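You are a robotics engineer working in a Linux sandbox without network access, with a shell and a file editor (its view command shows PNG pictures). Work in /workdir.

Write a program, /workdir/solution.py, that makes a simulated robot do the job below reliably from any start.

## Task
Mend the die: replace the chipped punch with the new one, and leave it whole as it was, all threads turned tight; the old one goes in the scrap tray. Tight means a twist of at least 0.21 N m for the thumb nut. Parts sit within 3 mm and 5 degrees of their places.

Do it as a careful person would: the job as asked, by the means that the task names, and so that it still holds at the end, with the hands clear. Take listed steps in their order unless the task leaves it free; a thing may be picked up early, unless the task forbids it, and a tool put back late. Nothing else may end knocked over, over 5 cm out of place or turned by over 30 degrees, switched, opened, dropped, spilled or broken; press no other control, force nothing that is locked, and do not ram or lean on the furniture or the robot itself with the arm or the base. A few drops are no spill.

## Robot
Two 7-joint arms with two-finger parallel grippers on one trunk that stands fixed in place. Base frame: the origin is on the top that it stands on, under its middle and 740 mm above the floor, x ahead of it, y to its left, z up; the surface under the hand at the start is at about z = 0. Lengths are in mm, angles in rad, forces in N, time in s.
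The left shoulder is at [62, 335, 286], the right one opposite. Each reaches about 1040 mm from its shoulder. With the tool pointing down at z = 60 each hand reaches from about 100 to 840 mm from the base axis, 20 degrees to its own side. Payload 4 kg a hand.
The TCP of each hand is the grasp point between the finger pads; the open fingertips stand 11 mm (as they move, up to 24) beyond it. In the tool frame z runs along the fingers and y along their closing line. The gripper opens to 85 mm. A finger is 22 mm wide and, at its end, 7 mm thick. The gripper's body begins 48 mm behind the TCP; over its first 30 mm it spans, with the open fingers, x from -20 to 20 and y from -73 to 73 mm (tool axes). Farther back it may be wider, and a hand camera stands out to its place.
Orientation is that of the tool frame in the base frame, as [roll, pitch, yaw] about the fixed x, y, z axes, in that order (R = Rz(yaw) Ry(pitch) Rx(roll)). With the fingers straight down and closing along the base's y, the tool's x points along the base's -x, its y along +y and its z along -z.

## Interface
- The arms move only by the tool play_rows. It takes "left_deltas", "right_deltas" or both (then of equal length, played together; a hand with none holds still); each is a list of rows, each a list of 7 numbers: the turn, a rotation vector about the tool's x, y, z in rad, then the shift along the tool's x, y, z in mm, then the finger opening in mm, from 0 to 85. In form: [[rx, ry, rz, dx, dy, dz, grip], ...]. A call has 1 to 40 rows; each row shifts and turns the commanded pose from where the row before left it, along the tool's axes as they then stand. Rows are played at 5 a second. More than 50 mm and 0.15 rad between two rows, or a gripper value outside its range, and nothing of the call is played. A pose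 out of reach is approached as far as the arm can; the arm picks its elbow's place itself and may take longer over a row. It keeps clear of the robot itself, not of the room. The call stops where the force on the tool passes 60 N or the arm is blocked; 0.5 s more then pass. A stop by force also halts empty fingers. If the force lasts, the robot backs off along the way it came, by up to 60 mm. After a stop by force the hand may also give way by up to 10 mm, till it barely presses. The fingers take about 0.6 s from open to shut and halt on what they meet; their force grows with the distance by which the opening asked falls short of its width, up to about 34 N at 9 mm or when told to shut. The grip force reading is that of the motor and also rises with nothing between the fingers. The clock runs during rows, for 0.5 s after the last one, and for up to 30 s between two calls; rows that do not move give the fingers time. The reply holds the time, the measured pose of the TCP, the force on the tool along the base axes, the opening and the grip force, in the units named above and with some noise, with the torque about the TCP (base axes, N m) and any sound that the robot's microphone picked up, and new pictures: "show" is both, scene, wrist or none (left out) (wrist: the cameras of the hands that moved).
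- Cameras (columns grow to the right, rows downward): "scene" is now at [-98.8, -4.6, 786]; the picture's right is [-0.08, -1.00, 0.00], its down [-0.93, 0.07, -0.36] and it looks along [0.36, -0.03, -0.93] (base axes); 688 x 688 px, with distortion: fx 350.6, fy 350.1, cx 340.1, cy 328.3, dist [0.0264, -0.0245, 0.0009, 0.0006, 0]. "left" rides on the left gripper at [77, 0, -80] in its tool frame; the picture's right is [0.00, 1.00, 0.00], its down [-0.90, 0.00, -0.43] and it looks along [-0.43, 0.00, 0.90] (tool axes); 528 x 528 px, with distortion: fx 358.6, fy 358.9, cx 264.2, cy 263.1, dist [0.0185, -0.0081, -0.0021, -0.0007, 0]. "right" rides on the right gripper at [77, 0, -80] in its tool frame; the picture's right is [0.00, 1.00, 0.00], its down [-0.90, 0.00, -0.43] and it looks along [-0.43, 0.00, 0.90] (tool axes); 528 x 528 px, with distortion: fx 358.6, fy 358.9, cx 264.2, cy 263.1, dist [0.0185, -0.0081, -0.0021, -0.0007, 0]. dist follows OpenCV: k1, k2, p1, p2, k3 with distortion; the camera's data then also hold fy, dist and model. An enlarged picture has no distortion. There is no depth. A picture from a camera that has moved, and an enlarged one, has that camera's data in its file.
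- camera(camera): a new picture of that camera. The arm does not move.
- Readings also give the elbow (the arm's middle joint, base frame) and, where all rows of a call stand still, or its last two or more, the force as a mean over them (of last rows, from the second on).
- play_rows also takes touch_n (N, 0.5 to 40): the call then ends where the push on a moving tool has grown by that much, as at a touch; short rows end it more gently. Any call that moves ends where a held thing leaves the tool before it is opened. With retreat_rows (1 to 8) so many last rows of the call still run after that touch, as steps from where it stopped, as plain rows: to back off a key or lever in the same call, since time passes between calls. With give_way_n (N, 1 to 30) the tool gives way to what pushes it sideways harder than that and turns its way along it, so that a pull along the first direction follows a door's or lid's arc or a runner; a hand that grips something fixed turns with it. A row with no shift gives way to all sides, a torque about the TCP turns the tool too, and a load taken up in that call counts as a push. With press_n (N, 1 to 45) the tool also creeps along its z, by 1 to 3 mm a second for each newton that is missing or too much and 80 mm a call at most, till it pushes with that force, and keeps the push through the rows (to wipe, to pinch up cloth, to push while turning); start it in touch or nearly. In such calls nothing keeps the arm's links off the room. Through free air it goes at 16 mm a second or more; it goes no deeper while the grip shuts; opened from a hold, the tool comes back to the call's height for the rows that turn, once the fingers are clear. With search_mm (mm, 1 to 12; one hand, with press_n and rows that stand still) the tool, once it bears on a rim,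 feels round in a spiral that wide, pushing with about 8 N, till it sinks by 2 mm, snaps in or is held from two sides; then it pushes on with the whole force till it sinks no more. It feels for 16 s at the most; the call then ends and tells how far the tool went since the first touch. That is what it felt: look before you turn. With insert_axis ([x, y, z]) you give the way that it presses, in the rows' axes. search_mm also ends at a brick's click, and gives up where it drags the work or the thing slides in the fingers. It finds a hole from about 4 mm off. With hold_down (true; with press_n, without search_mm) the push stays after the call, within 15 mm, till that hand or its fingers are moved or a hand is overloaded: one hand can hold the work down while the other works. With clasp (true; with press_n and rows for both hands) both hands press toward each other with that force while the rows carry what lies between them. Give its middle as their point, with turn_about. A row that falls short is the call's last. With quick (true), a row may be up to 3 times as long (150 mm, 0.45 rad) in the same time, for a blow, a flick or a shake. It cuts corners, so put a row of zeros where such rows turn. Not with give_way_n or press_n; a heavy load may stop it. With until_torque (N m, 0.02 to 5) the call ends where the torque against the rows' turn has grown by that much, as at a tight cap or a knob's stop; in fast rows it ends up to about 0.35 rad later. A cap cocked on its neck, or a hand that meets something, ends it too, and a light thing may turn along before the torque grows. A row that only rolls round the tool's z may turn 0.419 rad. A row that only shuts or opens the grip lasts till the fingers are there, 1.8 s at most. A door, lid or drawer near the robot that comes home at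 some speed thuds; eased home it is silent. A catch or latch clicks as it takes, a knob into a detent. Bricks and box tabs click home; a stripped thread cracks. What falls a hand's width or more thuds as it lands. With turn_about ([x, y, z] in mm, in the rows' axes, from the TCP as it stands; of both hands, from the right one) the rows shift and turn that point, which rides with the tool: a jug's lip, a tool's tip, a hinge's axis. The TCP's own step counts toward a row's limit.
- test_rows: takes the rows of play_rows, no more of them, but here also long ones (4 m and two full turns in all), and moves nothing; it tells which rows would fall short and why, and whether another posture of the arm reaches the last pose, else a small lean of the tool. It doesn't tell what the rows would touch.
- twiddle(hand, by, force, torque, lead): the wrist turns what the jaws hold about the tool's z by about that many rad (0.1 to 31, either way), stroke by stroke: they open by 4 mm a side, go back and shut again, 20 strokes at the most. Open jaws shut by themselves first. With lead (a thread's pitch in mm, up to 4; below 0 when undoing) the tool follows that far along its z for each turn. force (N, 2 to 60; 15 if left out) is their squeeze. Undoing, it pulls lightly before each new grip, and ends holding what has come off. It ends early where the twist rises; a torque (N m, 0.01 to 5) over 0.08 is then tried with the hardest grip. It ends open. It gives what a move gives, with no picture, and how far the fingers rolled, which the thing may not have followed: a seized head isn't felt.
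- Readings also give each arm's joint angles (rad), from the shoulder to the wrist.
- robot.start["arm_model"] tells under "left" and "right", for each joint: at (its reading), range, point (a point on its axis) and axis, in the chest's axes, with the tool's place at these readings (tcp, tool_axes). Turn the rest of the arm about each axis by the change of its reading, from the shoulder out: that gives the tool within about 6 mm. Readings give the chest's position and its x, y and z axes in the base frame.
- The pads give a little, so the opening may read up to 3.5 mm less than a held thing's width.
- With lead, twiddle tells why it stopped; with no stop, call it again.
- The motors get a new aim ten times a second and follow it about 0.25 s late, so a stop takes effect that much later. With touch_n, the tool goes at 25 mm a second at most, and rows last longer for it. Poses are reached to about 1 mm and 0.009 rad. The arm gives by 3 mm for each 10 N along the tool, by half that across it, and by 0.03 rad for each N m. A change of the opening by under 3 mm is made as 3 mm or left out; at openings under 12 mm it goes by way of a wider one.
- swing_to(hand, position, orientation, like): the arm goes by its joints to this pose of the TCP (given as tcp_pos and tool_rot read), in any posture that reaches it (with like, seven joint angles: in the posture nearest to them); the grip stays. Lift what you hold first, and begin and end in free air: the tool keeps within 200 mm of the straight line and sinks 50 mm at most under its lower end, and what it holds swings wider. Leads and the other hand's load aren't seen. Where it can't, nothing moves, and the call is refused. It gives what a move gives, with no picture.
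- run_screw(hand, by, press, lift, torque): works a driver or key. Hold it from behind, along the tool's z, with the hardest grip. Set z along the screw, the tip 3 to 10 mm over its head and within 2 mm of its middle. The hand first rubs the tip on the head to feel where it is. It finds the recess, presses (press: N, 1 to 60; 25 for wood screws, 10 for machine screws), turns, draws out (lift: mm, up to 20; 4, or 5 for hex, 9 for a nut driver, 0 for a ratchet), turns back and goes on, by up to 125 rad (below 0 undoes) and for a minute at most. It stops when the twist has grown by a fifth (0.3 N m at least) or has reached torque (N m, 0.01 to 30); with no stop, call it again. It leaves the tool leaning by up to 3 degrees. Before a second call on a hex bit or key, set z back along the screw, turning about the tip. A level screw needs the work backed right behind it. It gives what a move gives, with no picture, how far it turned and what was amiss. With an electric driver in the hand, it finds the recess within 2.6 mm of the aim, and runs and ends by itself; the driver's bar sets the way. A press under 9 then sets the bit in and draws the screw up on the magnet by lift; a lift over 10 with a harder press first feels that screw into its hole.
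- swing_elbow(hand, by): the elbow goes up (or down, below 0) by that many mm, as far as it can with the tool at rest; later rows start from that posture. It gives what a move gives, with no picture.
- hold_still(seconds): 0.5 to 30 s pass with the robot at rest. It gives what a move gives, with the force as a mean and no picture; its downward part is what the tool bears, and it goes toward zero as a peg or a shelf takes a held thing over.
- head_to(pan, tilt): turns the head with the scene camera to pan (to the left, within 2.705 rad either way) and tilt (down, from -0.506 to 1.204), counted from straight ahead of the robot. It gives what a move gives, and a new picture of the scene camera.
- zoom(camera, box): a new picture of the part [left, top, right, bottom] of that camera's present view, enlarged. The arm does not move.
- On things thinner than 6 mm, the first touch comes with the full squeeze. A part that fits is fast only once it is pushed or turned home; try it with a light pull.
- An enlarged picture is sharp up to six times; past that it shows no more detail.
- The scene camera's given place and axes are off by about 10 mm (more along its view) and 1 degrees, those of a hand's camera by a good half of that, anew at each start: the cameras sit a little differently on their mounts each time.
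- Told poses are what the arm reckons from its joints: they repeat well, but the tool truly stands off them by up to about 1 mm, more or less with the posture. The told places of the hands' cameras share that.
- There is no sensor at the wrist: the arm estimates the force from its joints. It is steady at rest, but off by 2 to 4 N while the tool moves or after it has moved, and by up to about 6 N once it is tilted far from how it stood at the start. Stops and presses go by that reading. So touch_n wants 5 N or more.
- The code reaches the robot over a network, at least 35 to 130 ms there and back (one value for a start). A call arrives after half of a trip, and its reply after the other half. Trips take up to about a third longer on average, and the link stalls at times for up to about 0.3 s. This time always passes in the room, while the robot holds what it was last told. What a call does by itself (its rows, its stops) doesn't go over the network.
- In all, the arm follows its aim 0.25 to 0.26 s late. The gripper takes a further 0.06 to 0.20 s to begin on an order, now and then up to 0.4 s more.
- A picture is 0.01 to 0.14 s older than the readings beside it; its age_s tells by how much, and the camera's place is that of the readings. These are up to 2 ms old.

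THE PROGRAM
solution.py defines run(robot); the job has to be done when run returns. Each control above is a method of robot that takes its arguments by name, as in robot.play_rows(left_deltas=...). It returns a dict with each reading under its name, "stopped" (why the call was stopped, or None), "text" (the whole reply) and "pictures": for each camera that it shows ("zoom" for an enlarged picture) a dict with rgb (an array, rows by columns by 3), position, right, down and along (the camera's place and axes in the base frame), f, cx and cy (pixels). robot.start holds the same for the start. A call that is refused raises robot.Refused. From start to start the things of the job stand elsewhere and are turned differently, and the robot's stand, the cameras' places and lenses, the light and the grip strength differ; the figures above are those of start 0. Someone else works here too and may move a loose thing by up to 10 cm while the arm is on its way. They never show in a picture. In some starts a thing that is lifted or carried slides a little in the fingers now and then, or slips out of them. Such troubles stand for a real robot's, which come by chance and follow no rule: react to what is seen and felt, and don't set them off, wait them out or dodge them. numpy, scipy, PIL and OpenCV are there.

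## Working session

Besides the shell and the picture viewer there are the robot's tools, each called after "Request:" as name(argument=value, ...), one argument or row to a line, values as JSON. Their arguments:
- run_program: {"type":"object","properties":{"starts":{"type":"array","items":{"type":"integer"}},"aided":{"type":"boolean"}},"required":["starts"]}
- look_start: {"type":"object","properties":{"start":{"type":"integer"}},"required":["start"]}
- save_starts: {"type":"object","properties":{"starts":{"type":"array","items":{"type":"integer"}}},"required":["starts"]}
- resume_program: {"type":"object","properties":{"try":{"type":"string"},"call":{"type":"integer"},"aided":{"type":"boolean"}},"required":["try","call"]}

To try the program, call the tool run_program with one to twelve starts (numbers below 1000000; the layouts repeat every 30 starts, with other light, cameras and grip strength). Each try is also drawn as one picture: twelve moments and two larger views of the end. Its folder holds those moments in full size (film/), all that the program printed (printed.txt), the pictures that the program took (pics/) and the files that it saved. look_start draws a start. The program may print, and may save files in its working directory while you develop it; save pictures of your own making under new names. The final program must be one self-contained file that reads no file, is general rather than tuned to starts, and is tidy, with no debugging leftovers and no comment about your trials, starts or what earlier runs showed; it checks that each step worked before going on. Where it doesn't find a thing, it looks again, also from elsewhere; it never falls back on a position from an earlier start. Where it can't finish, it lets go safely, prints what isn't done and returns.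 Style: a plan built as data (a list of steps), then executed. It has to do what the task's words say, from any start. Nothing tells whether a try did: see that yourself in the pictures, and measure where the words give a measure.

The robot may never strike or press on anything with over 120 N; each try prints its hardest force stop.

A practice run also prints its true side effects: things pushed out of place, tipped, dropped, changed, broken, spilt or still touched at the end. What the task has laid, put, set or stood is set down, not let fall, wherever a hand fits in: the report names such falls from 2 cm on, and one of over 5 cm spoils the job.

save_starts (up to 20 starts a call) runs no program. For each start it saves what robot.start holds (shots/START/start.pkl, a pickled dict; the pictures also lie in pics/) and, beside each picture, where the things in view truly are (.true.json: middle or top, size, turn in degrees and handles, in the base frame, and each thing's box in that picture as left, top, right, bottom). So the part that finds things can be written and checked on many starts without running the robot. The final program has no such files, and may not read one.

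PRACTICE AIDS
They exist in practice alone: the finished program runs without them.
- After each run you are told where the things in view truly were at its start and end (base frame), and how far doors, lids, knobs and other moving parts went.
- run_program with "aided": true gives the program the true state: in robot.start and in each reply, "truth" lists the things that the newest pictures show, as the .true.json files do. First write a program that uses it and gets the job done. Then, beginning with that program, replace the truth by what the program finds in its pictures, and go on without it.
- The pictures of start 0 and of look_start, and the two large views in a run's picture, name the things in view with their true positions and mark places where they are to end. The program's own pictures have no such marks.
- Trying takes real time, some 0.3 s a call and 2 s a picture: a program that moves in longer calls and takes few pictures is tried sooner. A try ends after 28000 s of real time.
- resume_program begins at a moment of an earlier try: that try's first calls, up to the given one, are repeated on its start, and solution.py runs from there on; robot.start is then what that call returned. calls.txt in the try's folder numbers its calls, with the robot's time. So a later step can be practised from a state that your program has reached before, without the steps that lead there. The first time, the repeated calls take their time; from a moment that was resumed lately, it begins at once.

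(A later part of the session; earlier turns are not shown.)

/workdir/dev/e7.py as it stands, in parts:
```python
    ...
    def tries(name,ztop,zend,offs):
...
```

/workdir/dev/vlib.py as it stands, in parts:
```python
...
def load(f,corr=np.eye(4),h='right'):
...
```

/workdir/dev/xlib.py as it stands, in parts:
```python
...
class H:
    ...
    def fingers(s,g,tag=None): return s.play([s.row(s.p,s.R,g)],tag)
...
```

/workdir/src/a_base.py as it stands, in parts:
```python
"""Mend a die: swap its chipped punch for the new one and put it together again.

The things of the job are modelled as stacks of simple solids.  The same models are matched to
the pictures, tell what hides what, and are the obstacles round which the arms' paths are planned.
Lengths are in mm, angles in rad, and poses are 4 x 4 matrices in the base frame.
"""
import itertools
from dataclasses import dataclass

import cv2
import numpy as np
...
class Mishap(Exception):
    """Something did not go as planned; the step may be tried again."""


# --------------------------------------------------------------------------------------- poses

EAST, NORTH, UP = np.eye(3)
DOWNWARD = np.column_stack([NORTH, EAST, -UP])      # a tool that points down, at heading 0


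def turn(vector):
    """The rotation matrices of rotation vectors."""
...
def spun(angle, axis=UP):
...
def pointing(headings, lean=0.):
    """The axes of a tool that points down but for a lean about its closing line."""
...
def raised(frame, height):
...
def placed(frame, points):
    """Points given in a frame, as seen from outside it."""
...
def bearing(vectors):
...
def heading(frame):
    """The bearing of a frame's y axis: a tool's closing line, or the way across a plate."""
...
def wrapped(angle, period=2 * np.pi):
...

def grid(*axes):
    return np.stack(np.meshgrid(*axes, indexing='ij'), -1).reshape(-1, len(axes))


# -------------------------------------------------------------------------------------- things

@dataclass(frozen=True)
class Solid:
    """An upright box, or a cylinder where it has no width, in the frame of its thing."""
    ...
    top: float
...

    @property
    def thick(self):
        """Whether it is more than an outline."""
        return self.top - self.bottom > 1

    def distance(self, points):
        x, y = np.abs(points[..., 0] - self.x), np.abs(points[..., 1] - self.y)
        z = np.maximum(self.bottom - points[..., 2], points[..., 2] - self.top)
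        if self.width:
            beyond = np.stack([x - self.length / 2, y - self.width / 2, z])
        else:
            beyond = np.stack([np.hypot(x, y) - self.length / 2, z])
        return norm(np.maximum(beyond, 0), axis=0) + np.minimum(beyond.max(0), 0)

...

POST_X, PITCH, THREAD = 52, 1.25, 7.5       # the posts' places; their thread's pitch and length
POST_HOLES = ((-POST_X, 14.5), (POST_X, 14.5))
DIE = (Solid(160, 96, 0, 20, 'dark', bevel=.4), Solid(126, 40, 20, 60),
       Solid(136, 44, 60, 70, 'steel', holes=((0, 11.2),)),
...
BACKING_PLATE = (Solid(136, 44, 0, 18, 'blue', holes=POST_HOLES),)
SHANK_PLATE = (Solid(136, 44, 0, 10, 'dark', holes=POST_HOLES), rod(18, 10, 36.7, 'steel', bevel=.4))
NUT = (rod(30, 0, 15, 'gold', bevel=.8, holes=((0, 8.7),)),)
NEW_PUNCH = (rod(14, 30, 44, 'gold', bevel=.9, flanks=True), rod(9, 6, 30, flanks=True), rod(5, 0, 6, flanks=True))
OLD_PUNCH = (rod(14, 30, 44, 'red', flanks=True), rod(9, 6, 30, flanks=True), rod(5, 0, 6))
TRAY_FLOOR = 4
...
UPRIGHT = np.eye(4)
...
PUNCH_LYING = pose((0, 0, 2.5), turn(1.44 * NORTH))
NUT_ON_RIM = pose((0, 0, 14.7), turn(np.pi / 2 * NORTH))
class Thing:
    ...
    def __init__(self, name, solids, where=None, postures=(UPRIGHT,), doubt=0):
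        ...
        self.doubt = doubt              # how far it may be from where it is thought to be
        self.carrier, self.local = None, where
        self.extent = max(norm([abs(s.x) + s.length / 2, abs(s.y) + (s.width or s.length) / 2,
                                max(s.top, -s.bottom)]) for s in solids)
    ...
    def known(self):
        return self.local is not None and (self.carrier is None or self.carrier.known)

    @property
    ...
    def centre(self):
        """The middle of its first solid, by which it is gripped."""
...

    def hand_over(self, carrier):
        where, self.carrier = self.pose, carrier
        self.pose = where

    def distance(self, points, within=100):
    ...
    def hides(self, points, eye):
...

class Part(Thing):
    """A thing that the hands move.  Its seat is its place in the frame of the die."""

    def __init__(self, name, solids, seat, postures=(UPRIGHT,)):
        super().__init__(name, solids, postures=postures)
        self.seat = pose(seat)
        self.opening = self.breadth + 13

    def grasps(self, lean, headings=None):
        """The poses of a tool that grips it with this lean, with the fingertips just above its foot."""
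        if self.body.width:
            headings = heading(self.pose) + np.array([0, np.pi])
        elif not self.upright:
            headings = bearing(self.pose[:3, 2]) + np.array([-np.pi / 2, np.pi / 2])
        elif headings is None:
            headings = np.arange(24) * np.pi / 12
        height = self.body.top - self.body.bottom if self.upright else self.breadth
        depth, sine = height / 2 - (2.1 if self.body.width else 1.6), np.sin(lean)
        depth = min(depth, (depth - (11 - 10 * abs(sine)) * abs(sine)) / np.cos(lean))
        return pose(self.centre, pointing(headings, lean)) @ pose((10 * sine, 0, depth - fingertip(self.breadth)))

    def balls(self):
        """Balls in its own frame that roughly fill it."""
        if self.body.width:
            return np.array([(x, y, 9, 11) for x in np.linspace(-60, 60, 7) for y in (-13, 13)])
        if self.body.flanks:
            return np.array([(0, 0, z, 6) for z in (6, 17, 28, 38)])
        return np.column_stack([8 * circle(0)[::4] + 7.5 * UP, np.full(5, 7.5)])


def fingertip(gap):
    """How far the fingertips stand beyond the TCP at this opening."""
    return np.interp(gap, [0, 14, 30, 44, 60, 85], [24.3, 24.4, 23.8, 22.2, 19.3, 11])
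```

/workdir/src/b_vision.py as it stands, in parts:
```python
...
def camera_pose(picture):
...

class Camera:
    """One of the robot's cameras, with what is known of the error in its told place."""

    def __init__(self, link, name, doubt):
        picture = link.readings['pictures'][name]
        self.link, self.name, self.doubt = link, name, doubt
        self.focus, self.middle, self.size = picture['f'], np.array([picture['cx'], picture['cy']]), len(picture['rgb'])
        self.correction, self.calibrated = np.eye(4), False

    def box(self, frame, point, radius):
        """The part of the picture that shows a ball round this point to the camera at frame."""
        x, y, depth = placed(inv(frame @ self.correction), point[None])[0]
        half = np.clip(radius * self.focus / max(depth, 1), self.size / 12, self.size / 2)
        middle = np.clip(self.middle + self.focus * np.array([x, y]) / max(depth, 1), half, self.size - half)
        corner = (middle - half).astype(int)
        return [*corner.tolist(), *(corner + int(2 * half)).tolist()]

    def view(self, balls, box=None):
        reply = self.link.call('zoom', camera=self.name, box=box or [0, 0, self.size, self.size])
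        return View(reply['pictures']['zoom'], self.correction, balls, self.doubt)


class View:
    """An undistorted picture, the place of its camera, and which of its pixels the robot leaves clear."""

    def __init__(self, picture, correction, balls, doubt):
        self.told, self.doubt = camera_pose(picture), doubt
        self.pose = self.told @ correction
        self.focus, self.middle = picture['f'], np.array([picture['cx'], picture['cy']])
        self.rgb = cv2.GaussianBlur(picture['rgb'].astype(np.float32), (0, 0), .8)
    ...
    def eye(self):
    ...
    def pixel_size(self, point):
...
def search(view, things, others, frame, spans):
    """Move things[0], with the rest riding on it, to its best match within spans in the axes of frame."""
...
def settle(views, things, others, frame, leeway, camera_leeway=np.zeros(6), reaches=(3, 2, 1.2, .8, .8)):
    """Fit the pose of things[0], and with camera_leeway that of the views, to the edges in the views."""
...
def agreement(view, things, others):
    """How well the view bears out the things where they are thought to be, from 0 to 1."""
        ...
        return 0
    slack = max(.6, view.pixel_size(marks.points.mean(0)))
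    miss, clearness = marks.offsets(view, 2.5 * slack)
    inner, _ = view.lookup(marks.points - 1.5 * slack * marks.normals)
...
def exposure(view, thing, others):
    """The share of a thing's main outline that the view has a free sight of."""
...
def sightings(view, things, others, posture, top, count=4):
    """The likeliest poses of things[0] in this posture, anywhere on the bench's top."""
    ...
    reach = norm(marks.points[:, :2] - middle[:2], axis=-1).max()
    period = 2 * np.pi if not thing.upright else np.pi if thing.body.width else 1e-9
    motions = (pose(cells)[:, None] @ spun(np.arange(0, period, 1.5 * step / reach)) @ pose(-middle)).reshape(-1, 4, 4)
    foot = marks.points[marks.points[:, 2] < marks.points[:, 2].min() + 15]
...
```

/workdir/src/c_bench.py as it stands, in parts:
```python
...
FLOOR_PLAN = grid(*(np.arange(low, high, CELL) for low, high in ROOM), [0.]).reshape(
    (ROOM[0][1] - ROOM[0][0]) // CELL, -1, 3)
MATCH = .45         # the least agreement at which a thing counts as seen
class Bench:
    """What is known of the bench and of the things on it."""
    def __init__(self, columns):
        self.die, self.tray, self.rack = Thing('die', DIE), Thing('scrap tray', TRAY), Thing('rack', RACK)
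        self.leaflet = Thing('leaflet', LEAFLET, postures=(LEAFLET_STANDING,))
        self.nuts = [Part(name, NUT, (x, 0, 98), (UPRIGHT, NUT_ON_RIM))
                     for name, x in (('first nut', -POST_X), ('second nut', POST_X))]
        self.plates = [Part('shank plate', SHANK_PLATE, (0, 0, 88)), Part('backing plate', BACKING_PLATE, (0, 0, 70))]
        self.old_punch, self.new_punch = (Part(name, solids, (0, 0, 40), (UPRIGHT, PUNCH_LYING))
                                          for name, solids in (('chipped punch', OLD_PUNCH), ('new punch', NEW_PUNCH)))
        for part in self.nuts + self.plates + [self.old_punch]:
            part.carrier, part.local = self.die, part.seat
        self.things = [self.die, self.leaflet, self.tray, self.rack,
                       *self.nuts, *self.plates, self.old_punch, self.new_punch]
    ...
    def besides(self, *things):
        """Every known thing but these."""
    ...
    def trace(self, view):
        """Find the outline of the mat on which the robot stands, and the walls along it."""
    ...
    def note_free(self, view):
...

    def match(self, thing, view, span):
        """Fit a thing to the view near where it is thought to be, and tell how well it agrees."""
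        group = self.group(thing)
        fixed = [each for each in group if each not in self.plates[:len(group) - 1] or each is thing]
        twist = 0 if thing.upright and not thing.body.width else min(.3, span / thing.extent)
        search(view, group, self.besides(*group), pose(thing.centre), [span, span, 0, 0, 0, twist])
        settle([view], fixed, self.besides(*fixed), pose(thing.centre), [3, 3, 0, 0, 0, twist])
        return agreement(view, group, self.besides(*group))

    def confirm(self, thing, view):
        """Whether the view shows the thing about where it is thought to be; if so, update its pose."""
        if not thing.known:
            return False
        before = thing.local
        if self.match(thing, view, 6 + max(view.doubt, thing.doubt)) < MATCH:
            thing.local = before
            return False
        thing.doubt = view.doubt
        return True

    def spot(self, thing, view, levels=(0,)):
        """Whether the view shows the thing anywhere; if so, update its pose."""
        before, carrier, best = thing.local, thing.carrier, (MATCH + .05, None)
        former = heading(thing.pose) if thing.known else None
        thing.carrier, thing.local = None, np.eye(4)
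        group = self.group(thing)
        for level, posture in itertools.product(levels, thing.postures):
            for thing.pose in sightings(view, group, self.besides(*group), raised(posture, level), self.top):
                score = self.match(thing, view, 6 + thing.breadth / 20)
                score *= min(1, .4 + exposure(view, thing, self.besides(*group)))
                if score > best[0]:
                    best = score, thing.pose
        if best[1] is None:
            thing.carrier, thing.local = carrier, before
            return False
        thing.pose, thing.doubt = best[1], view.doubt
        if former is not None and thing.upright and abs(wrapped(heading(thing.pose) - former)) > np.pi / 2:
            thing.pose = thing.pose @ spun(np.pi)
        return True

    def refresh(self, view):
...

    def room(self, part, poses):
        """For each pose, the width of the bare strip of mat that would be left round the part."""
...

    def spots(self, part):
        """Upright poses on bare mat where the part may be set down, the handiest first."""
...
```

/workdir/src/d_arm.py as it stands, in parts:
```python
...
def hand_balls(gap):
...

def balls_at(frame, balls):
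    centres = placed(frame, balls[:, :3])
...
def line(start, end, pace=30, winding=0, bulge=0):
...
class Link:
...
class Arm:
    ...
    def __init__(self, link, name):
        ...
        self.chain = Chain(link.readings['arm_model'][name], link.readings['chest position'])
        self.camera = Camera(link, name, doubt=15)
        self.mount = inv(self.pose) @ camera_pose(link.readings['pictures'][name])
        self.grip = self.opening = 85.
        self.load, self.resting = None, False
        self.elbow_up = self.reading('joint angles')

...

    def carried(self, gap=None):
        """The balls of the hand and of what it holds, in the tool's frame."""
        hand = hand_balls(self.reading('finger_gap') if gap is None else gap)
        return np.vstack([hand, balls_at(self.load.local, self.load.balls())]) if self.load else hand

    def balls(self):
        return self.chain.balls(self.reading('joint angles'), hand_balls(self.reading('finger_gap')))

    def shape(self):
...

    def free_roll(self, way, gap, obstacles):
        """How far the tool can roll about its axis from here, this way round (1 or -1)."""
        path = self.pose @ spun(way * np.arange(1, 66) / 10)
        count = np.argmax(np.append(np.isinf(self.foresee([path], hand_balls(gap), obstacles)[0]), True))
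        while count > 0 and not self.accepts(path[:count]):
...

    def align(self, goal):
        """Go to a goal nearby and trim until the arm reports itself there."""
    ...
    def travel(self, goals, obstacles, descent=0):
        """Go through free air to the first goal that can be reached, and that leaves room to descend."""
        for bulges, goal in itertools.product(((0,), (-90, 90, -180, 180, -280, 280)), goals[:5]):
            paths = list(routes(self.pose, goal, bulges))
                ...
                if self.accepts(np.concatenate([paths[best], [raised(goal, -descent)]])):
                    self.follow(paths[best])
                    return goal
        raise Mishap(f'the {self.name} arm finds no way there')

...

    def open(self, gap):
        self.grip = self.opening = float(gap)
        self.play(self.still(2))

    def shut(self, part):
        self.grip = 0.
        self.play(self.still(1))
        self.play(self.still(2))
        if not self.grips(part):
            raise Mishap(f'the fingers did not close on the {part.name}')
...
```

View /workdir/m.png

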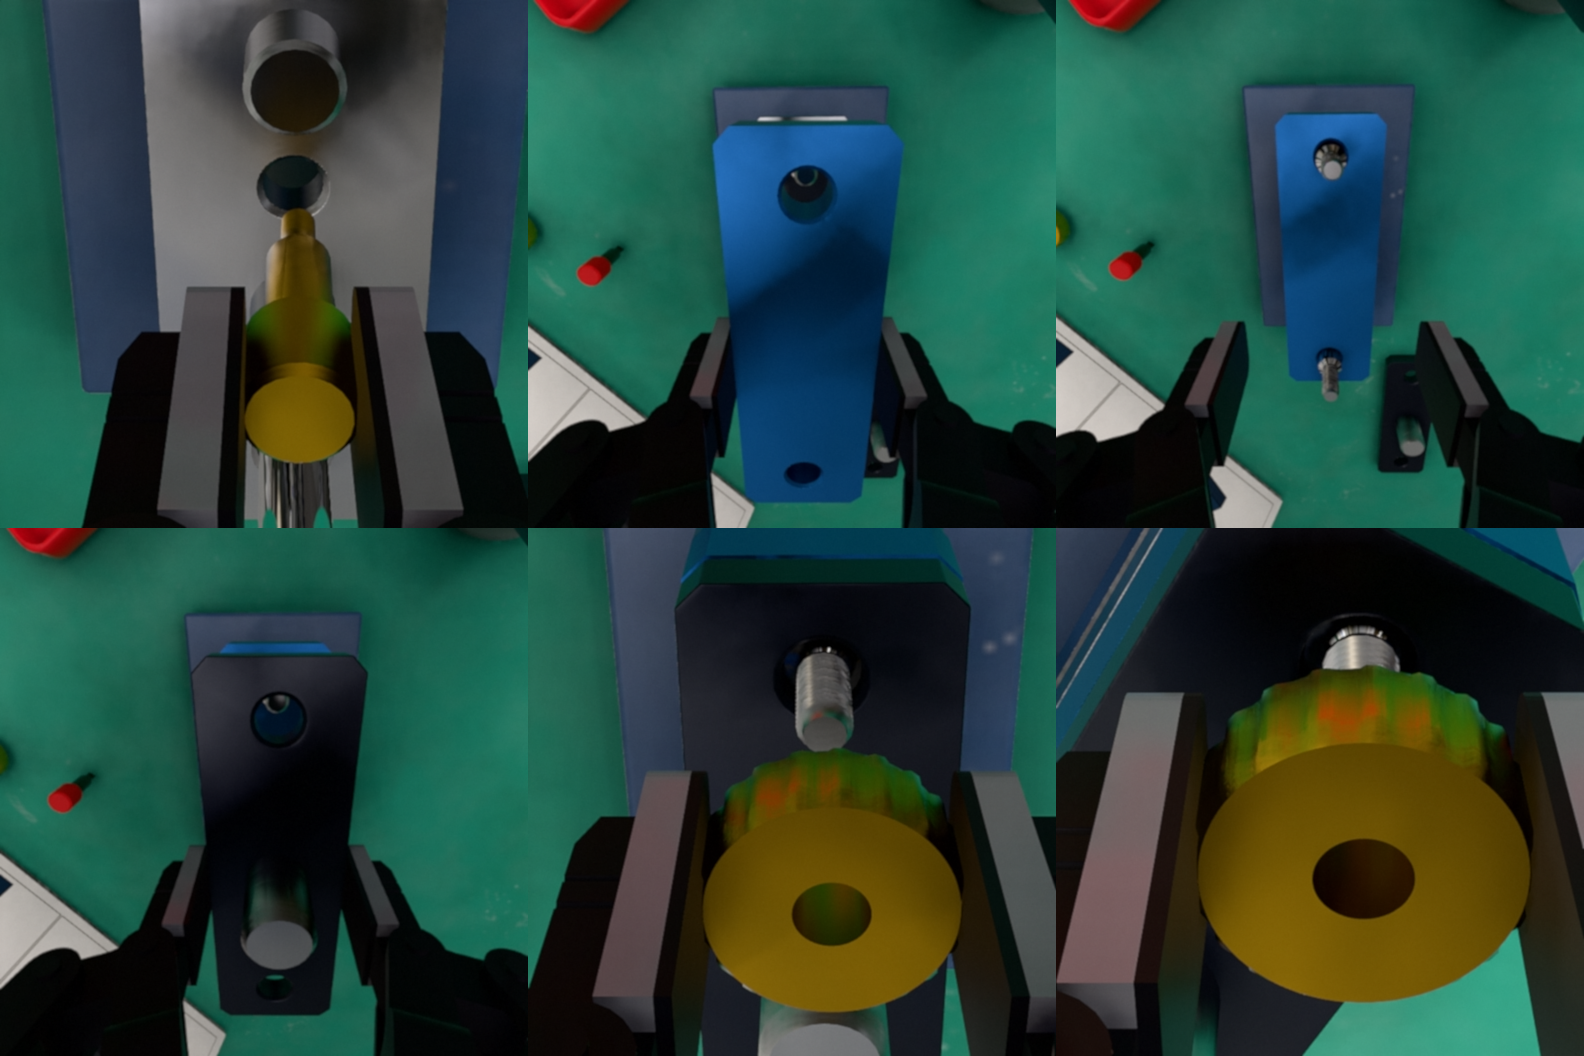

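```bash
cd /workdir; python3 - <<'E'
import re
p='src/a_base.py'; s=open(p).read()
s=s.replace('''import itertools
from dataclasses import dataclass
''','''import itertools
from collections import Counter
from dataclasses import dataclass
''')
s=s.replace('''def grid(*axes):
    return np.stack(np.meshgrid(*axes, indexing='ij'), -1).reshape(-1, len(axes))
''','''def grid(*axes):
    return np.stack(np.meshgrid(*axes, indexing='ij'), -1).reshape(-1, len(axes))


def ranked(options, costs):
    """The options whose cost is finite, the cheapest first."""
    return options[np.argsort(costs, kind='stable')[:np.isfinite(costs).sum()]]
''')
s=s.replace('''        self.carrier, self.local = None, where
''','''        self.carrier, self.found = None, where is not None
        self.local = where if self.found else postures[0]
''')
s=s.replace('''        return self.local is not None and (self.carrier is None or self.carrier.known)
''','''        return self.found and (self.carrier is None or self.carrier.known)
''')
s=s.replace('''    def hand_over(self, carrier):
        where, self.carrier = self.pose, carrier
        self.pose = where
''','''    @property
    def round(self):
        """Whether it is the same however it is turned about the vertical."""
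        return self.upright and not self.body.width

    def hand_over(self, carrier):
        where, self.carrier = self.pose, carrier
        self.pose = where

    def lose(self):
        self.hand_over(None)
        self.found = False
''')
a=s.index('class Part(Thing):'); b=s.index('    def balls(self):')
s=s[:a]+'''class Part(Thing):
    """A thing that the hands move.

    Its seat is where it comes to rest when it is put on the die, in the die's frame, and its entry
    is how far above that it is still clear of the die.
    """

    def __init__(self, name, solids, seat, entry, postures=(UPRIGHT,)):
        super().__init__(name, solids, postures=postures)
        self.seat, self.entry = pose(seat), entry
        self.opening = self.breadth + 13

    def grasps(self, lean, headings=HEADINGS):
        """The poses of a tool that grips it with this lean, with the fingertips just above its foot."""
        if self.body.width:
            headings = heading(self.pose) + np.array([0, np.pi])
        elif not self.upright:
            headings = bearing(self.pose[:3, 2]) + np.array([-np.pi / 2, np.pi / 2])
        height = self.body.top - self.body.bottom if self.upright else 14
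        depth, sine = height / 2 - (2.1 if self.body.width else 1.6), np.sin(lean)
        depth = min(depth, (depth - (11 - 10 * abs(sine)) * abs(sine)) / np.cos(lean))
        return pose(self.centre, pointing(headings, lean)) @ pose((10 * sine, 0, depth - fingertip(self.breadth)))

    def grasp_like(self, tool, lean=0.):
        """Its grasp with this lean whose heading is nearest to that of the tool."""
        grasps = self.grasps(lean, heading(tool)[None])
        return grasps[np.argmin(np.abs(wrapped(heading(grasps) - heading(tool))))]

    def turnings(self, where):
        """The poses that are as good as this one."""
        return where @ spun(HEADINGS[::2]) if where[2, 2] > .7 and not self.body.width else where[None]

'''+s[b:]
s=s.replace('''DOWNWARD = np.column_stack([NORTH, EAST, -UP])      # a tool that points down, at heading 0
''','''DOWNWARD = np.column_stack([NORTH, EAST, -UP])      # a tool that points down, at heading 0
HEADINGS = np.arange(24) * np.pi / 12
''')
open(p,'w').write(s)

p='src/b_vision.py'; s=open(p).read()
a=s.index('class Camera:'); b=s.index('class View:')
s=s[:a]+'''class Camera:
    """One of the robot's cameras, with what is known of the error in its told place."""

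    def __init__(self, name, picture, doubt, arm=None):
        self.name, self.doubt, self.arm = name, doubt, arm
        self.focus, self.middle = picture['f'], np.array([picture['cx'], picture['cy']])
        self.size = len(picture['rgb'])
        self.mount = inv(arm.pose) @ camera_pose(picture) if arm else camera_pose(picture)
        self.correction, self.calibrated = np.eye(4), False

    @property
    def pose(self):
        return (self.arm.pose @ self.mount if self.arm else self.mount) @ self.correction

    def box(self, point, radius):
        """The part of the picture that shows a ball round this point."""
        x, y, depth = placed(inv(self.pose), point[None])[0]
        half = np.clip(radius * self.focus / max(depth, 1), self.size / 12, self.size / 2)
        middle = np.clip(self.middle + self.focus * np.array([x, y]) / max(depth, 1), half, self.size - half)
        corner = (middle - half).astype(int)
        return [*corner.tolist(), *(corner + int(2 * half)).tolist()]

    def adopt(self, view, doubt):
        """Take over the error that was found in the place of this view."""
        self.correction, self.doubt, self.calibrated = inv(view.told) @ view.pose, doubt, True
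        view.doubt = doubt


'''+s[b:]
s=s.replace('''    def __init__(self, picture, correction, balls, doubt):
        self.told, self.doubt = camera_pose(picture), doubt
        self.pose = self.told @ correction
''','''    def __init__(self, picture, camera, balls):
        self.told, self.doubt = camera_pose(picture), camera.doubt
        self.pose = self.told @ camera.correction
''')
s=s.replace('''    slack = max(.6, view.pixel_size(marks.points.mean(0)))
''','''    slack = max(.6, view.doubt / 8, view.pixel_size(marks.points.mean(0)))
''')
s=s.replace('''    period = 2 * np.pi if not thing.upright else np.pi if thing.body.width else 1e-9
''','''    period = 1e-9 if thing.round else np.pi if thing.upright else 2 * np.pi
''')
open(p,'w').write(s)

p='src/c_bench.py'; s=open(p).read()
a=s.index('        self.nuts = ['); b=s.index('        self.things = [')
s=s[:a]+'''        self.nuts = [Part(name, NUT, (x, 0, NUT_HOME + THREAD), 14, (UPRIGHT, NUT_ON_RIM))
                     for name, x in (('first nut', -POST_X), ('second nut', POST_X))]
        self.plates = [Part('shank plate', SHANK_PLATE, (0, 0, 88), 33),
                       Part('backing plate', BACKING_PLATE, (0, 0, 70), 51)]
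        self.old_punch, self.new_punch = (Part(name, solids, (0, 0, 40), 36, (UPRIGHT, PUNCH_LYING))
                                          for name, solids in (('chipped punch', OLD_PUNCH), ('new punch', NEW_PUNCH)))
        for part in self.nuts + self.plates + [self.old_punch]:
            part.carrier, part.local, part.found = self.die, raised(part.seat, -THREAD * (part in self.nuts)), True
'''+s[b:]
a=s.index('    def match(self'); b=s.index('    def room(self')
s=s[:a]+'''    def match(self, thing, view, span):
        """Fit a thing to the view near where it is thought to be, and tell how well it agrees."""
        group = self.group(thing)
        twist = 0 if thing.round else min(.3, span / thing.extent)
        search(view, group, self.besides(*group), pose(thing.centre), [span, span, 0, 0, 0, twist])
        settle([view], [thing], self.besides(thing) + group[1:], pose(thing.centre), [3, 3, 0, 0, 0, twist])
        return agreement(view, group, self.besides(*group))

    def confirm(self, thing, view):
        """Whether the view shows the thing about where it is thought to be; if so, update its pose."""
        before = thing.local
        if self.match(thing, view, 6 + max(view.doubt, thing.doubt)) < MATCH:
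            thing.local = before
            return False
        thing.doubt = view.doubt
        return True

    def candidates(self, thing, view):
        """The poses in which the view may show the thing, each as (score, pose)."""
        before, found = thing.pose, []
        group = self.group(thing)
        others = self.besides(*group)
        guesses = [guess for posture in thing.postures for guess in sightings(view, group, others, posture, self.top)]
        if isinstance(thing, Part) and self.die.known:
            guesses.append(self.die.pose @ thing.seat)
        for guess in guesses:
            thing.pose = guess
            score = self.match(thing, view, 6 + thing.breadth / 20) * min(1, .4 + exposure(view, thing, others))
            flipped = thing.upright and abs(wrapped(heading(thing.pose) - heading(before))) > np.pi / 2
            if score > MATCH:
                found.append((score, thing.pose @ spun(np.pi * flipped)))
        thing.pose = before
        return found

    def enter(self, thing, where, doubt):
        """Note that the thing has been seen there, and what it rests on."""
        thing.carrier, thing.local, thing.doubt, thing.found = None, where, doubt, True
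        if isinstance(thing, Part):
            if self.die.known and thing.upright and norm((self.die.pose @ thing.seat - where)[:3, 3]) < 4:
                thing.hand_over(self.die)
            elif self.tray.known and (np.abs(placed(inv(self.tray.pose), thing.centre[None])[0, :2]) < (60, 45)).all():
                thing.hand_over(self.tray)

    def spot(self, thing, view):
        """Whether the view shows the thing anywhere; if so, update its pose."""
        found = self.candidates(thing, view)
        if found:
            self.enter(thing, max(found, key=lambda each: each[0])[1], view.doubt)
        return bool(found)

    def refresh(self, view):
        """Update whatever stands on the bench by itself and lies well within the view."""
        for thing in self.things:
            if thing.known and thing.carrier is None and thing is not self.leaflet:
                if exposure(view, thing, self.besides(*self.group(thing))) > .6 and not self.confirm(thing, view):
                    self.spot(thing, view)
        self.note_free(view)

'''+s[b:]
a=s.index('    def spots(self')
s=s[:a]+'''    def spots(self, part, spacing=4):
        """Upright poses on bare mat where the part may be set down, the handiest first."""
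        cells = FLOOR_PLAN[::spacing, ::spacing][self.free[::spacing, ::spacing]]
        poses = (pose(cells)[:, None] @ spun(HEADINGS[::2] + heading(self.top.pose))).reshape(-1, 4, 4)
        room, places = self.room(part, poses), poses[:, :3, 3]
        cost = norm(places - self.die.centre, axis=-1) + 8 * np.maximum(30 - room, 0)
        if self.new_punch.carrier is None and part is not self.new_punch:
            cost += 4 * np.maximum(90 + part.body.length / 2 - norm(places - self.new_punch.centre, axis=-1), 0)
        return ranked(poses, np.where(room > 12, cost, np.inf))[:3600]
'''
open(p,'w').write(s)

p='src/a_base.py'; s=open(p).read()
s=s.replace('''POST_X, PITCH, THREAD = 52, 1.25, 7.5       # the posts' places; their thread's pitch and length
''','''POST_X, PITCH, THREAD = 52, 1.25, 7.5       # the posts' places; their thread's pitch and length
NUT_HOME = 98                               # the height of a nut's foot when it is screwed down
''')
open(p,'w').write(s)

p='src/d_arm.py'; s=open(p).read()
s=s.replace('''        self.camera = Camera(link, name, doubt=15)
        self.mount = inv(self.pose) @ camera_pose(link.readings['pictures'][name])
''','''        self.camera = Camera(name, link.readings['pictures'][name], 15, self)
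''')
s=s.replace('''        return self.chain.balls(self.reading('joint angles'), hand_balls(self.reading('finger_gap')))
''','''        links = self.chain.balls(self.reading('joint angles'), np.zeros((0, 4)))
        return np.vstack([links, balls_at(self.pose, hand_balls(self.reading('finger_gap')))])
''')
s=s.replace('''def balls_at(frame, balls):''','''def hand_on(part):
    """The balls of a hand that shuts on the part or lets go of it."""
    return np.vstack([hand_balls(part.opening), hand_balls(part.breadth)])


def balls_at(frame, balls):''')
s=s.replace('''    def carried(self, gap=None):
        """The balls of the hand and of what it holds, in the tool's frame."""
        hand = hand_balls(self.reading('finger_gap') if gap is None else gap)
''','''    def carried(self):
        """The balls of the hand and of what it holds, in the tool's frame."""
        hand = hand_balls(self.reading('finger_gap'))
''')
s=s.replace('''    def free_roll(self, way, gap, obstacles):''','''    def free_roll(self, way, carried, obstacles):''').replace("self.foresee([path], hand_balls(gap), obstacles)","self.foresee([path], carried, obstacles)")
s=s.replace('''    def align(self, goal):''','''    def approach(self, goal):
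        """Go straight to the goal, ready to stop at a touch."""
        if self.play(self.rows(line(self.pose, goal, 5)), touch_n=12):
            raise Mishap(f'the {self.name} hand met something')

    def align(self, goal):''')
s=s.replace('''                    self.follow(paths[best])
                    return goal
''','''                    self.follow(paths[best])
                    return number
''').replace('''        for bulges, goal in itertools.product(((0,), (-90, 90, -180, 180, -280, 280)), goals[:5]):''','''        for bulges, (number, goal) in itertools.product(((0,), (-90, 90, -180, 180, -280, 280)), enumerate(goals[:5])):''')
s=s.replace('''        """Go through free air to the first goal that can be reached, and that leaves room to descend."""
''','''        """Go through free air to the first goal from which the hand can also descend; tell which it is."""
''')
s=s.replace('''    def open(self, gap):
        self.grip = self.opening = float(gap)
        self.play(self.still(2))
''','''    def open(self, gap):
        self.grip = self.opening = float(gap)
        self.play(self.still(1))

    def twist(self):
        """The torque on the tool about the vertical, once the arm is at rest."""
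        self.play(self.still(3))
        return self.reading('ft_torque')[2]
''')
open(p,'w').write(s)
E
cat > src/e_shop.py <<'E'


# ------------------------------------------------------------------------------------- looking

SAFE = 145          # at this height a fingertip or a part's foot clears all but the leaflet


class Shop:
    """The robot at its bench: how it gets about, looks, and finds things."""

    def __init__(self, robot):
        self.link = Link(robot)
        self.arms = [Arm(self.link, name) for name in ('right', 'left')]    # the one at work comes first
        self.head = None
        self.bench = Bench([arm.chain.points[0] * (1, 1, 0) for arm in self.arms])

    # Getting about

    def obstacles(self, *ignored):
        return self.bench.besides(*ignored, *(arm.load for arm in self.arms)) + self.bench.walls

    def around(self, arm, *ignored):
        """The obstacles and the other arm."""
        return self.obstacles(*ignored) + next(other for other in self.arms if other is not arm).shape()

    def travel(self, arm, goals, descent=0):
        arm.lift_elbow()
        return arm.travel(goals, self.around(arm), descent)

    def rest(self, arm):
        """Take the arm up, and as far out to its own side as there is room."""
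        if not arm.resting:
            outward, radii = grid(np.radians(np.arange(-70, 91, 10)), [260, 330]).T
            bearings = outward * np.sign(arm.chain.shoulder[1])
            places = arm.chain.shoulder + radii[:, None] * (turn(np.outer(bearings, UP)) @ EAST) + 90 * UP
            goals = pose(places, pointing(bearings - np.pi / 2))
            self.travel(arm, ranked(goals, arm.rate(goals, arm.carried(), self.around(arm)) - 30 * outward))
            arm.resting = True

    def rest_both(self):
        for arm in self.arms:
            self.rest(arm)

    def engage(self, arm):
        """Make this arm the one at work."""
        self.arms.sort(key=lambda each: each is not arm)
        self.rest(self.arms[1])
        if not arm.camera.calibrated:
            self.calibrate(arm)

    # Looking

    def view(self, camera, point=None, radius=None):
        """What the camera sees: everything, or a ball round a point."""
        box = [0, 0, camera.size, camera.size] if point is None else camera.box(point, radius)
        picture = self.link.call('zoom', camera=camera.name, box=box)['pictures']['zoom']
        return View(picture, camera, np.vstack([arm.balls() for arm in self.arms]))

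    def lookouts(self, arm, point, offset=(-10, 0, 165), wanted=None, ignored=()):
        """Poses of the tool that have the point in sight and at this offset, with their costs."""
        headings, leans = grid(HEADINGS, np.radians([0, 20, -20, 40, -40])).T
        goals = pose(point, pointing(headings, leans)) @ pose(np.negative(offset))
        costs = arm.rate(goals, arm.carried(), self.obstacles()) + 80 * np.abs(leans)
        if wanted is not None:
            costs += 60 * np.abs(wrapped(headings - wanted))
        eyes = (goals @ arm.camera.mount)[:, :3, 3]
        hidden = np.any([thing.hides(eyes, point) for thing in self.obstacles(*ignored)], axis=0)
        return goals, np.where(hidden, np.inf, costs)

    def look_at(self, point, ignored=()):
        """Bring the camera of one hand over the point, and tell which arm it is."""
        options = [(arm, *self.lookouts(arm, point, ignored=ignored)) for arm in self.arms]
        options.sort(key=lambda option: option[2].min() + 100 * (option[0] is not self.arms[0]))
        for arm, goals, costs in options:
            if np.isfinite(costs).any():
                self.engage(arm)
                try:
                    self.travel(arm, ranked(goals, costs))
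                    return arm
                except NoWay:
                    continue
        raise NoWay('neither hand can look there')

    def calibrate(self, arm):
        """Find how the hand's camera truly sits, from four views of the die."""
        bench, die, views, places = self.bench, self.bench.die, [], []
        outward = bearing(die.centre - arm.chain.shoulder) - np.pi / 2
        arm.open(85)
        for swing, offset in ((-2.3, (-10, 40, 170)), (-.8, (-10, -50, 110)), (.8, (-10, 50, 170)), (2.3, (-10, -40, 110))):
            self.travel(arm, ranked(*self.lookouts(arm, die.centre + 80 * UP, offset, outward + swing, bench.things)))
            views.append(self.view(arm.camera))
            if not bench.confirm(die, views[-1]) and not bench.spot(die, views[-1]):
                die.lose()
                raise Mishap('the die is not where it was')
            places.append(die.pose[:2, 3])
        rows = np.vstack([np.hstack([np.eye(2), -view.pose[:2, :3]]) for view in views])
        shifts = np.linalg.lstsq(rows, np.ravel(np.subtract(places, places[-1])), rcond=.1)[0]
        die.pose = pose((*shifts[:2], 0)) @ die.pose
        for view in views:
            view.pose, view.doubt = view.pose @ pose(shifts[2:]), 1
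        group = bench.group(die)
        settle(views, group, bench.besides(*group), pose(die.centre), [5, 5, 0, 0, 0, .05],
               [5, 5, 5, .012, .012, .012], reaches=(4, 3, 3, 2, 2, 1.2, .8, .8))
        if min(agreement(view, group, bench.besides(*group)) for view in views) < .55:
            raise Mishap(f'the views from the {arm.name} hand do not agree')
        arm.camera.adopt(views[0], doubt=1)
        for view in views:
            bench.refresh(view)
        die.doubt = 1

    def overlook(self, view):
        """Take from a view of the head's camera the bench and the large things on it."""
        bench = self.bench
        bench.trace(view)
        for thing in (bench.die, bench.leaflet, bench.tray, bench.rack):
            if not thing.known or thing.doubt >= view.doubt:
                bench.spot(thing, view)
        bench.note_free(view)

    def look_round(self):
        """Get a first idea of the bench, and take the arms out of the picture."""
        self.head = Camera('scene', self.link.call('head_to', pan=0, tilt=1.2)['pictures']['scene'], doubt=25)
        self.overlook(self.view(self.head))
        for arm in self.arms:
            arm.lift_elbow()
            arm.elbow_up = arm.reading('joint angles')
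        self.rest_both()
        self.overlook(self.view(self.head))

    def take_stock(self):
        """Measure the die from nearby, and set the head's picture of the bench right by it."""
        die = self.bench.die
        self.find(die)
        self.engage(min(self.arms, key=lambda arm: abs(norm((die.centre - arm.chain.shoulder)[:2]) - 440)))
        self.rest_both()
        view, measured = self.view(self.head), die.pose
        if self.bench.confirm(die, view):
            view.pose = pose((measured - die.pose)[:3, 3]) @ view.pose
            self.head.adopt(view, doubt=10)
            die.pose, die.doubt = measured, 1
        self.overlook(view)

    def locate(self, arm, thing):
        """Measure a thing with the hand's camera.  One that has been moved calls for a new plan."""
        before, doubt = thing.pose, thing.doubt
        view = self.view(arm.camera, thing.centre, thing.extent + 12 + doubt)
        if not self.bench.confirm(thing, view):
            if not self.bench.spot(thing, self.view(arm.camera)):
                thing.lose()
                raise Mishap(f'the {thing.name} is not where it was')
        if norm((thing.pose - before)[:3, 3]) > 12 + doubt or norm((thing.pose - before)[:3, 2]) > .5:
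            raise Mishap(f'the {thing.name} has moved')
        return view

    def measure(self, arm, part):
        """Measure a part, and the die if it is on that."""
        if part.carrier is not self.bench.die:
            self.locate(arm, part)
            return
        self.locate(arm, self.bench.die)
        view, others = self.view(arm.camera, part.centre, part.extent + 10), self.bench.besides(part)
        part.local = pose((*part.seat[:2, 3], part.local[2, 3]))
        if part in self.bench.nuts:
            search(view, [part], others, pose(part.centre), [0, 0, 9, 0, 0, 0])
        play = .3 if part in self.bench.nuts else 1
        settle([view], [part], others, pose(part.centre), [play, play, .9 / play, 0, 0, .02])
        if agreement(view, [part], others) < MATCH:
            part.lose()
            raise Mishap(f'the {part.name} is not in its place on the die')

    def inspect(self, thing):
        """Go and measure a thing, and what stands near it."""
        arm = self.look_at(thing.centre + 15 * UP, self.bench.group(thing))
        self.locate(arm, thing)
        self.bench.refresh(self.view(arm.camera))

    def searches(self, thing):
        """Sets of views in which to look for a thing: from the head, then from the hands all over the bench."""
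        top, last = self.bench.top, thing.centre if thing.doubt else self.bench.die.centre
        if isinstance(thing, Part) and thing.doubt:
            yield from self.sweep([last])
        self.rest_both()
        tiles = [self.view(self.head, point, 260) for point in tiling(top, 300)] if isinstance(thing, Part) else []
        yield tiles or [self.view(self.head)]
        points = tiling(top, 200)
        yield from self.sweep(ranked(points, norm(points - last, axis=-1)))

    def sweep(self, points):
        for point in points:
            try:
                arm = self.look_at(point * (1, 1, 0) + 40 * UP, self.bench.things)
            except NoWay:
                continue
            view = self.view(arm.camera)
            self.bench.refresh(view)
            yield [view]

    def find(self, thing):
        """Make sure that it is known where the thing is."""
        if thing.known:
            return
        for views in self.searches(thing):
            found = [(*each, view.doubt) for view in views for each in self.bench.candidates(thing, view)]
            for _, where, doubt in sorted(found, key=lambda each: -each[0])[:3]:
                self.bench.enter(thing, where, doubt)
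                try:
                    self.inspect(thing)
                except Mishap:
                    pass
                if thing.known:
                    return
        raise Mishap(f'the {thing.name} is nowhere to be seen')


def tiling(top, spacing):
    """Points that are spread evenly over the bench, about this far apart."""
    sides = top.body.length, top.body.width
    counts = [int(np.ceil(side / spacing)) for side in sides]
    return placed(top.pose, grid(*(side * ((np.arange(count) + .5) / count - .5) for side, count in zip(sides, counts)), [0]))
E
cat > src/f_job.py <<'E'


# ------------------------------------------------------------------------------------ handling

LEANS = np.radians([0, 15, -15, 30, -30, 45, -45, 60, -60])
PROBES = [(0, 0), (0, 0), (1, 0), (-1, 0), (0, 1), (0, -1), (2, 0), (-2, 0), (1.2, 1.2), (-1.2, -1.2), (1.2, -1.2), (-1.2, 1.2)]
TIGHT, TIGHT_ENOUGH = .33, .24      # N m: the twist that is aimed at, and the least that will do
LEAD = PITCH / (2 * np.pi)


class Job(Shop):
    """What the hands do."""

    def __init__(self, robot):
        super().__init__(robot)
        self.tries = Counter()      # how often each hand and lean has been tried in the present step

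    # Choosing a hold

    def placings(self, arm, part, hold, targets):
        """The targets at which the arm can let go of the part held thus, best first; the least cost; the drop."""
        obstacles = self.obstacles(part)
        for drop, first in itertools.product((1, 6, 11), range(0, len(targets), 240)):
            some = targets[first:first + 240]
            costs = arm.rate(raised(some @ inv(hold), drop), hand_on(part), obstacles) + np.arange(len(some)) / 8
            if np.isfinite(costs).any():
                return ranked(some, costs), costs.min() + first / 8 + 20 * drop, drop
        return targets[:0], np.inf, 0

    def holds(self, part, targets):
        """The ways (arm, lean, grasps) to take the part so that it can be brought to a target, best first."""
        options, best = [], np.inf
        for lean, arm in itertools.product(LEANS, self.arms):
            cost = 300 * abs(lean) + 40 * (arm is not self.arms[0]) + 50 * self.tries[arm.name, lean]
            if cost < best:
                grasps = part.grasps(lean)
                costs = arm.rate(grasps, hand_on(part), self.obstacles(part))
                for alike in [costs < np.inf] if part.round else np.diag(costs < np.inf):
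                    if alike.any():
                        costs[alike] += self.placings(arm, part, inv(grasps[alike][0]) @ part.pose, targets)[1]
                if np.isfinite(costs).any():
                    options.append((cost + costs.min(), arm, lean, ranked(grasps, costs)))
                    best = min(best, options[-1][0])
        return [option[1:] for option in sorted(options, key=lambda option: option[0])]

    def stopover(self, part, targets):
        """A place on the bench to which one hold brings the part and from which another takes it on."""
        start, spots = part.pose, self.bench.spots(part, spacing=10)
        postures = sorted(part.postures, key=lambda posture: abs(posture[2, 2] - start[2, 2]))
        for spot, posture in itertools.product(spots[::5][:120], postures):
            part.pose = spot @ posture
            onward = self.holds(part, targets)
            part.pose = start
            if onward and self.holds(part, part.turnings(spot @ posture)):
                return part.turnings(spot @ posture)
        raise NoWay(f'no hold brings the {part.name} there')

    # Taking up

    def hover(self, arm, part, grasps):
        """Bring the open hand over the part, and measure it from there."""
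        self.engage(arm)
        arm.open(part.opening)
        lift = SAFE - part.pose[2, 3]
        self.travel(arm, raised(grasps, lift), lift)
        self.measure(arm, part)

    def straddle(self, arm, part, lean=0.):
        """From over the part, lower the open fingers to either side of it."""
        lift = (part.body.top - part.body.bottom if part.upright else part.breadth) + 14
        arm.approach(raised(part.grasp_like(arm.pose, lean), lift))
        self.measure(arm, part)
        grasp = part.grasp_like(arm.pose, lean)
        arm.align(raised(grasp, lift))
        if arm.feel(grasp[2, 3] - arm.pose[2, 3], 8, pace=3):
            if arm.pose[2, 3] > grasp[2, 3] + 3:
                raise Mishap(f'the fingers met something at the {part.name}')
            arm.move(raised(arm.pose, 2))

    def draw(self, arm, part, force):
        """Lift the gripped part clear, and tell whether it came; one that holds fast is left where it is."""
        start, carrier = arm.pose, part.carrier
        part.hand_over(arm)
        arm.load = part
        if arm.feel(6, force, pace=1) or arm.feel(part.entry if carrier else 10, force + 6, pace=3):
            if arm.grips(part):
                arm.move(start)
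                part.hand_over(carrier)
                arm.load = None
                return False
        self.check_grip(arm)
        return True

    def take(self, part, targets):
        """Take the part up with a hold that suits one of the targets."""
        for arm, lean, grasps in self.holds(part, targets):
            self.tries[arm.name, lean] += 1
            try:
                self.hover(arm, part, grasps)
            except NoWay:
                continue
            self.straddle(arm, part, lean)
            arm.shut(part)
            if not self.draw(arm, part, 20):
                raise Mishap(f'the {part.name} is stuck')
            return
        raise NoWay(f'neither hand gets at the {part.name}')

    # Putting down

    @staticmethod
    def check_grip(arm):
        if not arm.grips(arm.load):
            raise Mishap(f'the {arm.load.name} has slipped out of the fingers')

    def check_hold(self, arm):
        """Measure how the part lies in the fingers."""
        self.check_grip(arm)
        part, before = arm.load, arm.load.local
        view, others = self.view(arm.camera, part.centre, part.extent + 10), self.bench.besides(part)
        for spans, leeway in (([0] * 6, [2, 1.5, 1, .01, .03, .01]), ([12, 0, 12, 0, .35, 0], [3, 1.5, 3, .02, .1, .02])):
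            part.local = before
            frame = pose(part.centre, arm.pose[:3, :3])
            search(view, [part], others, frame, spans)
            settle([view], [part], others, frame, leeway)
            if agreement(view, [part], others) > MATCH + .1:
                return
        part.local = before
        raise Mishap(f'it is not clear how the {part.name} lies in the fingers')

    def look_below(self, arm, carrier, target):
        """Check the place where the held part is to go; a plate is held aside for that."""
        part, over = arm.load, arm.pose
        if part.body.width:
            shifts = grid([-30, 0], [-65, 65], [0]) @ turn((heading(over) + np.pi / 2) * UP).T
            goals = pose(shifts) @ over
            self.travel(arm, ranked(goals, arm.rate(goals, arm.carried(), self.obstacles())))
        if carrier:
            self.locate(arm, carrier)
        else:
            self.bench.refresh(self.view(arm.camera))
            if self.bench.room(part, target[None])[0] < 6:
                raise Mishap(f'there is no room for the {part.name} after all')
        if part.body.width:
            self.travel(arm, over[None])

    def lower(self, arm, carrier, target, drop):
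        """Lower the held part until it rests at the target, which is given in the carrier's frame."""
        part, fitting = arm.load, carrier is self.bench.die
        entry = part.entry if fitting else 12 + drop

        def goal():
            return (carrier.pose @ target if carrier else target) @ inv(part.local)

        self.check_hold(arm)
        arm.approach(raised(goal(), entry))
        for probe in PROBES if fitting else PROBES[:2]:
            self.check_hold(arm)
            if fitting and not part.body.width:
                self.locate(arm, carrier)
            arm.align(raised(goal() @ pose((*probe, 0)), entry))
            arm.feel(goal()[2, 3] - 4 - arm.pose[2, 3], 6)
            self.check_grip(arm)
            if arm.pose[2, 3] < goal()[2, 3] + drop + 2:
                return
            arm.move(raised(arm.pose, goal()[2, 3] + entry - arm.pose[2, 3]), pace=6)
        raise Mishap(f'the {part.name} does not go down')

    def put(self, arm, carrier, targets):
        """Put the held part down at one of the targets, and see that it is there."""
        part = arm.load
        self.check_hold(arm)
        targets, _, drop = self.placings(arm, part, part.local, targets)
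        if not len(targets):
            raise NoWay(f'the {part.name} cannot be put there as it is held')
        lift = SAFE - targets[0, 2, 3]
        target = targets[self.travel(arm, raised(targets @ inv(part.local), lift), lift - drop)]
        target = inv(carrier.pose) @ target if carrier else target
        self.look_below(arm, carrier, target)
        self.lower(arm, carrier, target, drop)
        arm.open(part.opening)
        arm.load, part.carrier, part.local, part.doubt = None, carrier, target, 1
        arm.move(raised(arm.pose, 45), pace=10)
        self.measure(arm, part)

    def bring(self, part, carrier):
        """See to it that the part is on the die, in the tray or, with no carrier, on the bench."""
        bench = self.bench
        for thing in (bench.die, carrier or bench.die, part):
            self.find(thing)
        if part.carrier is carrier:
            return
        if part.carrier not in self.arms:
            if part.doubt > 2:
                self.inspect(part)
            if not self.holds(part, self.targets(part, carrier)):
                spots = self.stopover(part, self.targets(part, carrier))
                self.take(part, spots)
                self.put(part.carrier, None, spots)
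            self.take(part, self.targets(part, carrier))
        self.put(part.carrier, carrier, self.targets(part, carrier))

    def targets(self, part, carrier):
        """The poses in which the part may be put on this carrier."""
        if carrier is None:
            return self.bench.spots(part)
        if carrier is self.bench.die:
            return part.turnings(carrier.pose @ part.seat)
        return np.concatenate([part.turnings(carrier.pose @ pose((x, 0, TRAY_FLOOR))) for x in (0, -20, 20)])

    # Turning nuts

    def reach_nut(self, nut):
        """Set the fingers of the hand that has most room to turn on either side of the nut."""
        options = []
        for arm in self.arms:
            grasps = nut.grasps(0.)
            costs = arm.rate(grasps, hand_on(nut), self.obstacles(nut))
            free = np.isfinite(costs)
            room = sum(np.cumprod([np.roll(free, way * step) for step in range(12)], axis=0).sum(0) for way in (1, -1))
            merit = room.max() - 3 * (arm is not self.arms[0]) - 6 * self.tries[arm.name, 0]
            options.append((merit, arm, ranked(grasps, costs - 20 * room)))
        for _, arm, grasps in sorted(options, key=lambda option: -option[0]):
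            self.tries[arm.name, 0] += 1
            try:
                self.hover(arm, nut, grasps)
            except NoWay:
                continue
            self.straddle(arm, nut)
            return arm
        raise NoWay(f'neither hand gets at the {nut.name}')

    def wind_up(self, arm, nut, way):
        """Roll the open hand back for a stroke.  Tells how high the nut stands and how long the stroke may be."""
        obstacles = self.around(arm, nut)
        if arm.roll(-way * arm.free_roll(-way, hand_on(nut), obstacles)):
            raise Mishap(f'the {arm.name} hand met something')
        self.measure(arm, nut)
        arm.align(nut.grasp_like(arm.pose))
        stroke = arm.free_roll(way, hand_on(nut), obstacles)
        if stroke < .3:
            raise Mishap(f'there is no room to turn the {nut.name}')
        return nut.local[2, 3] - NUT_HOME, stroke

    def unscrew(self, nut):
        """Turn the nut up its stud, stroke by stroke, until a light pull takes it off."""
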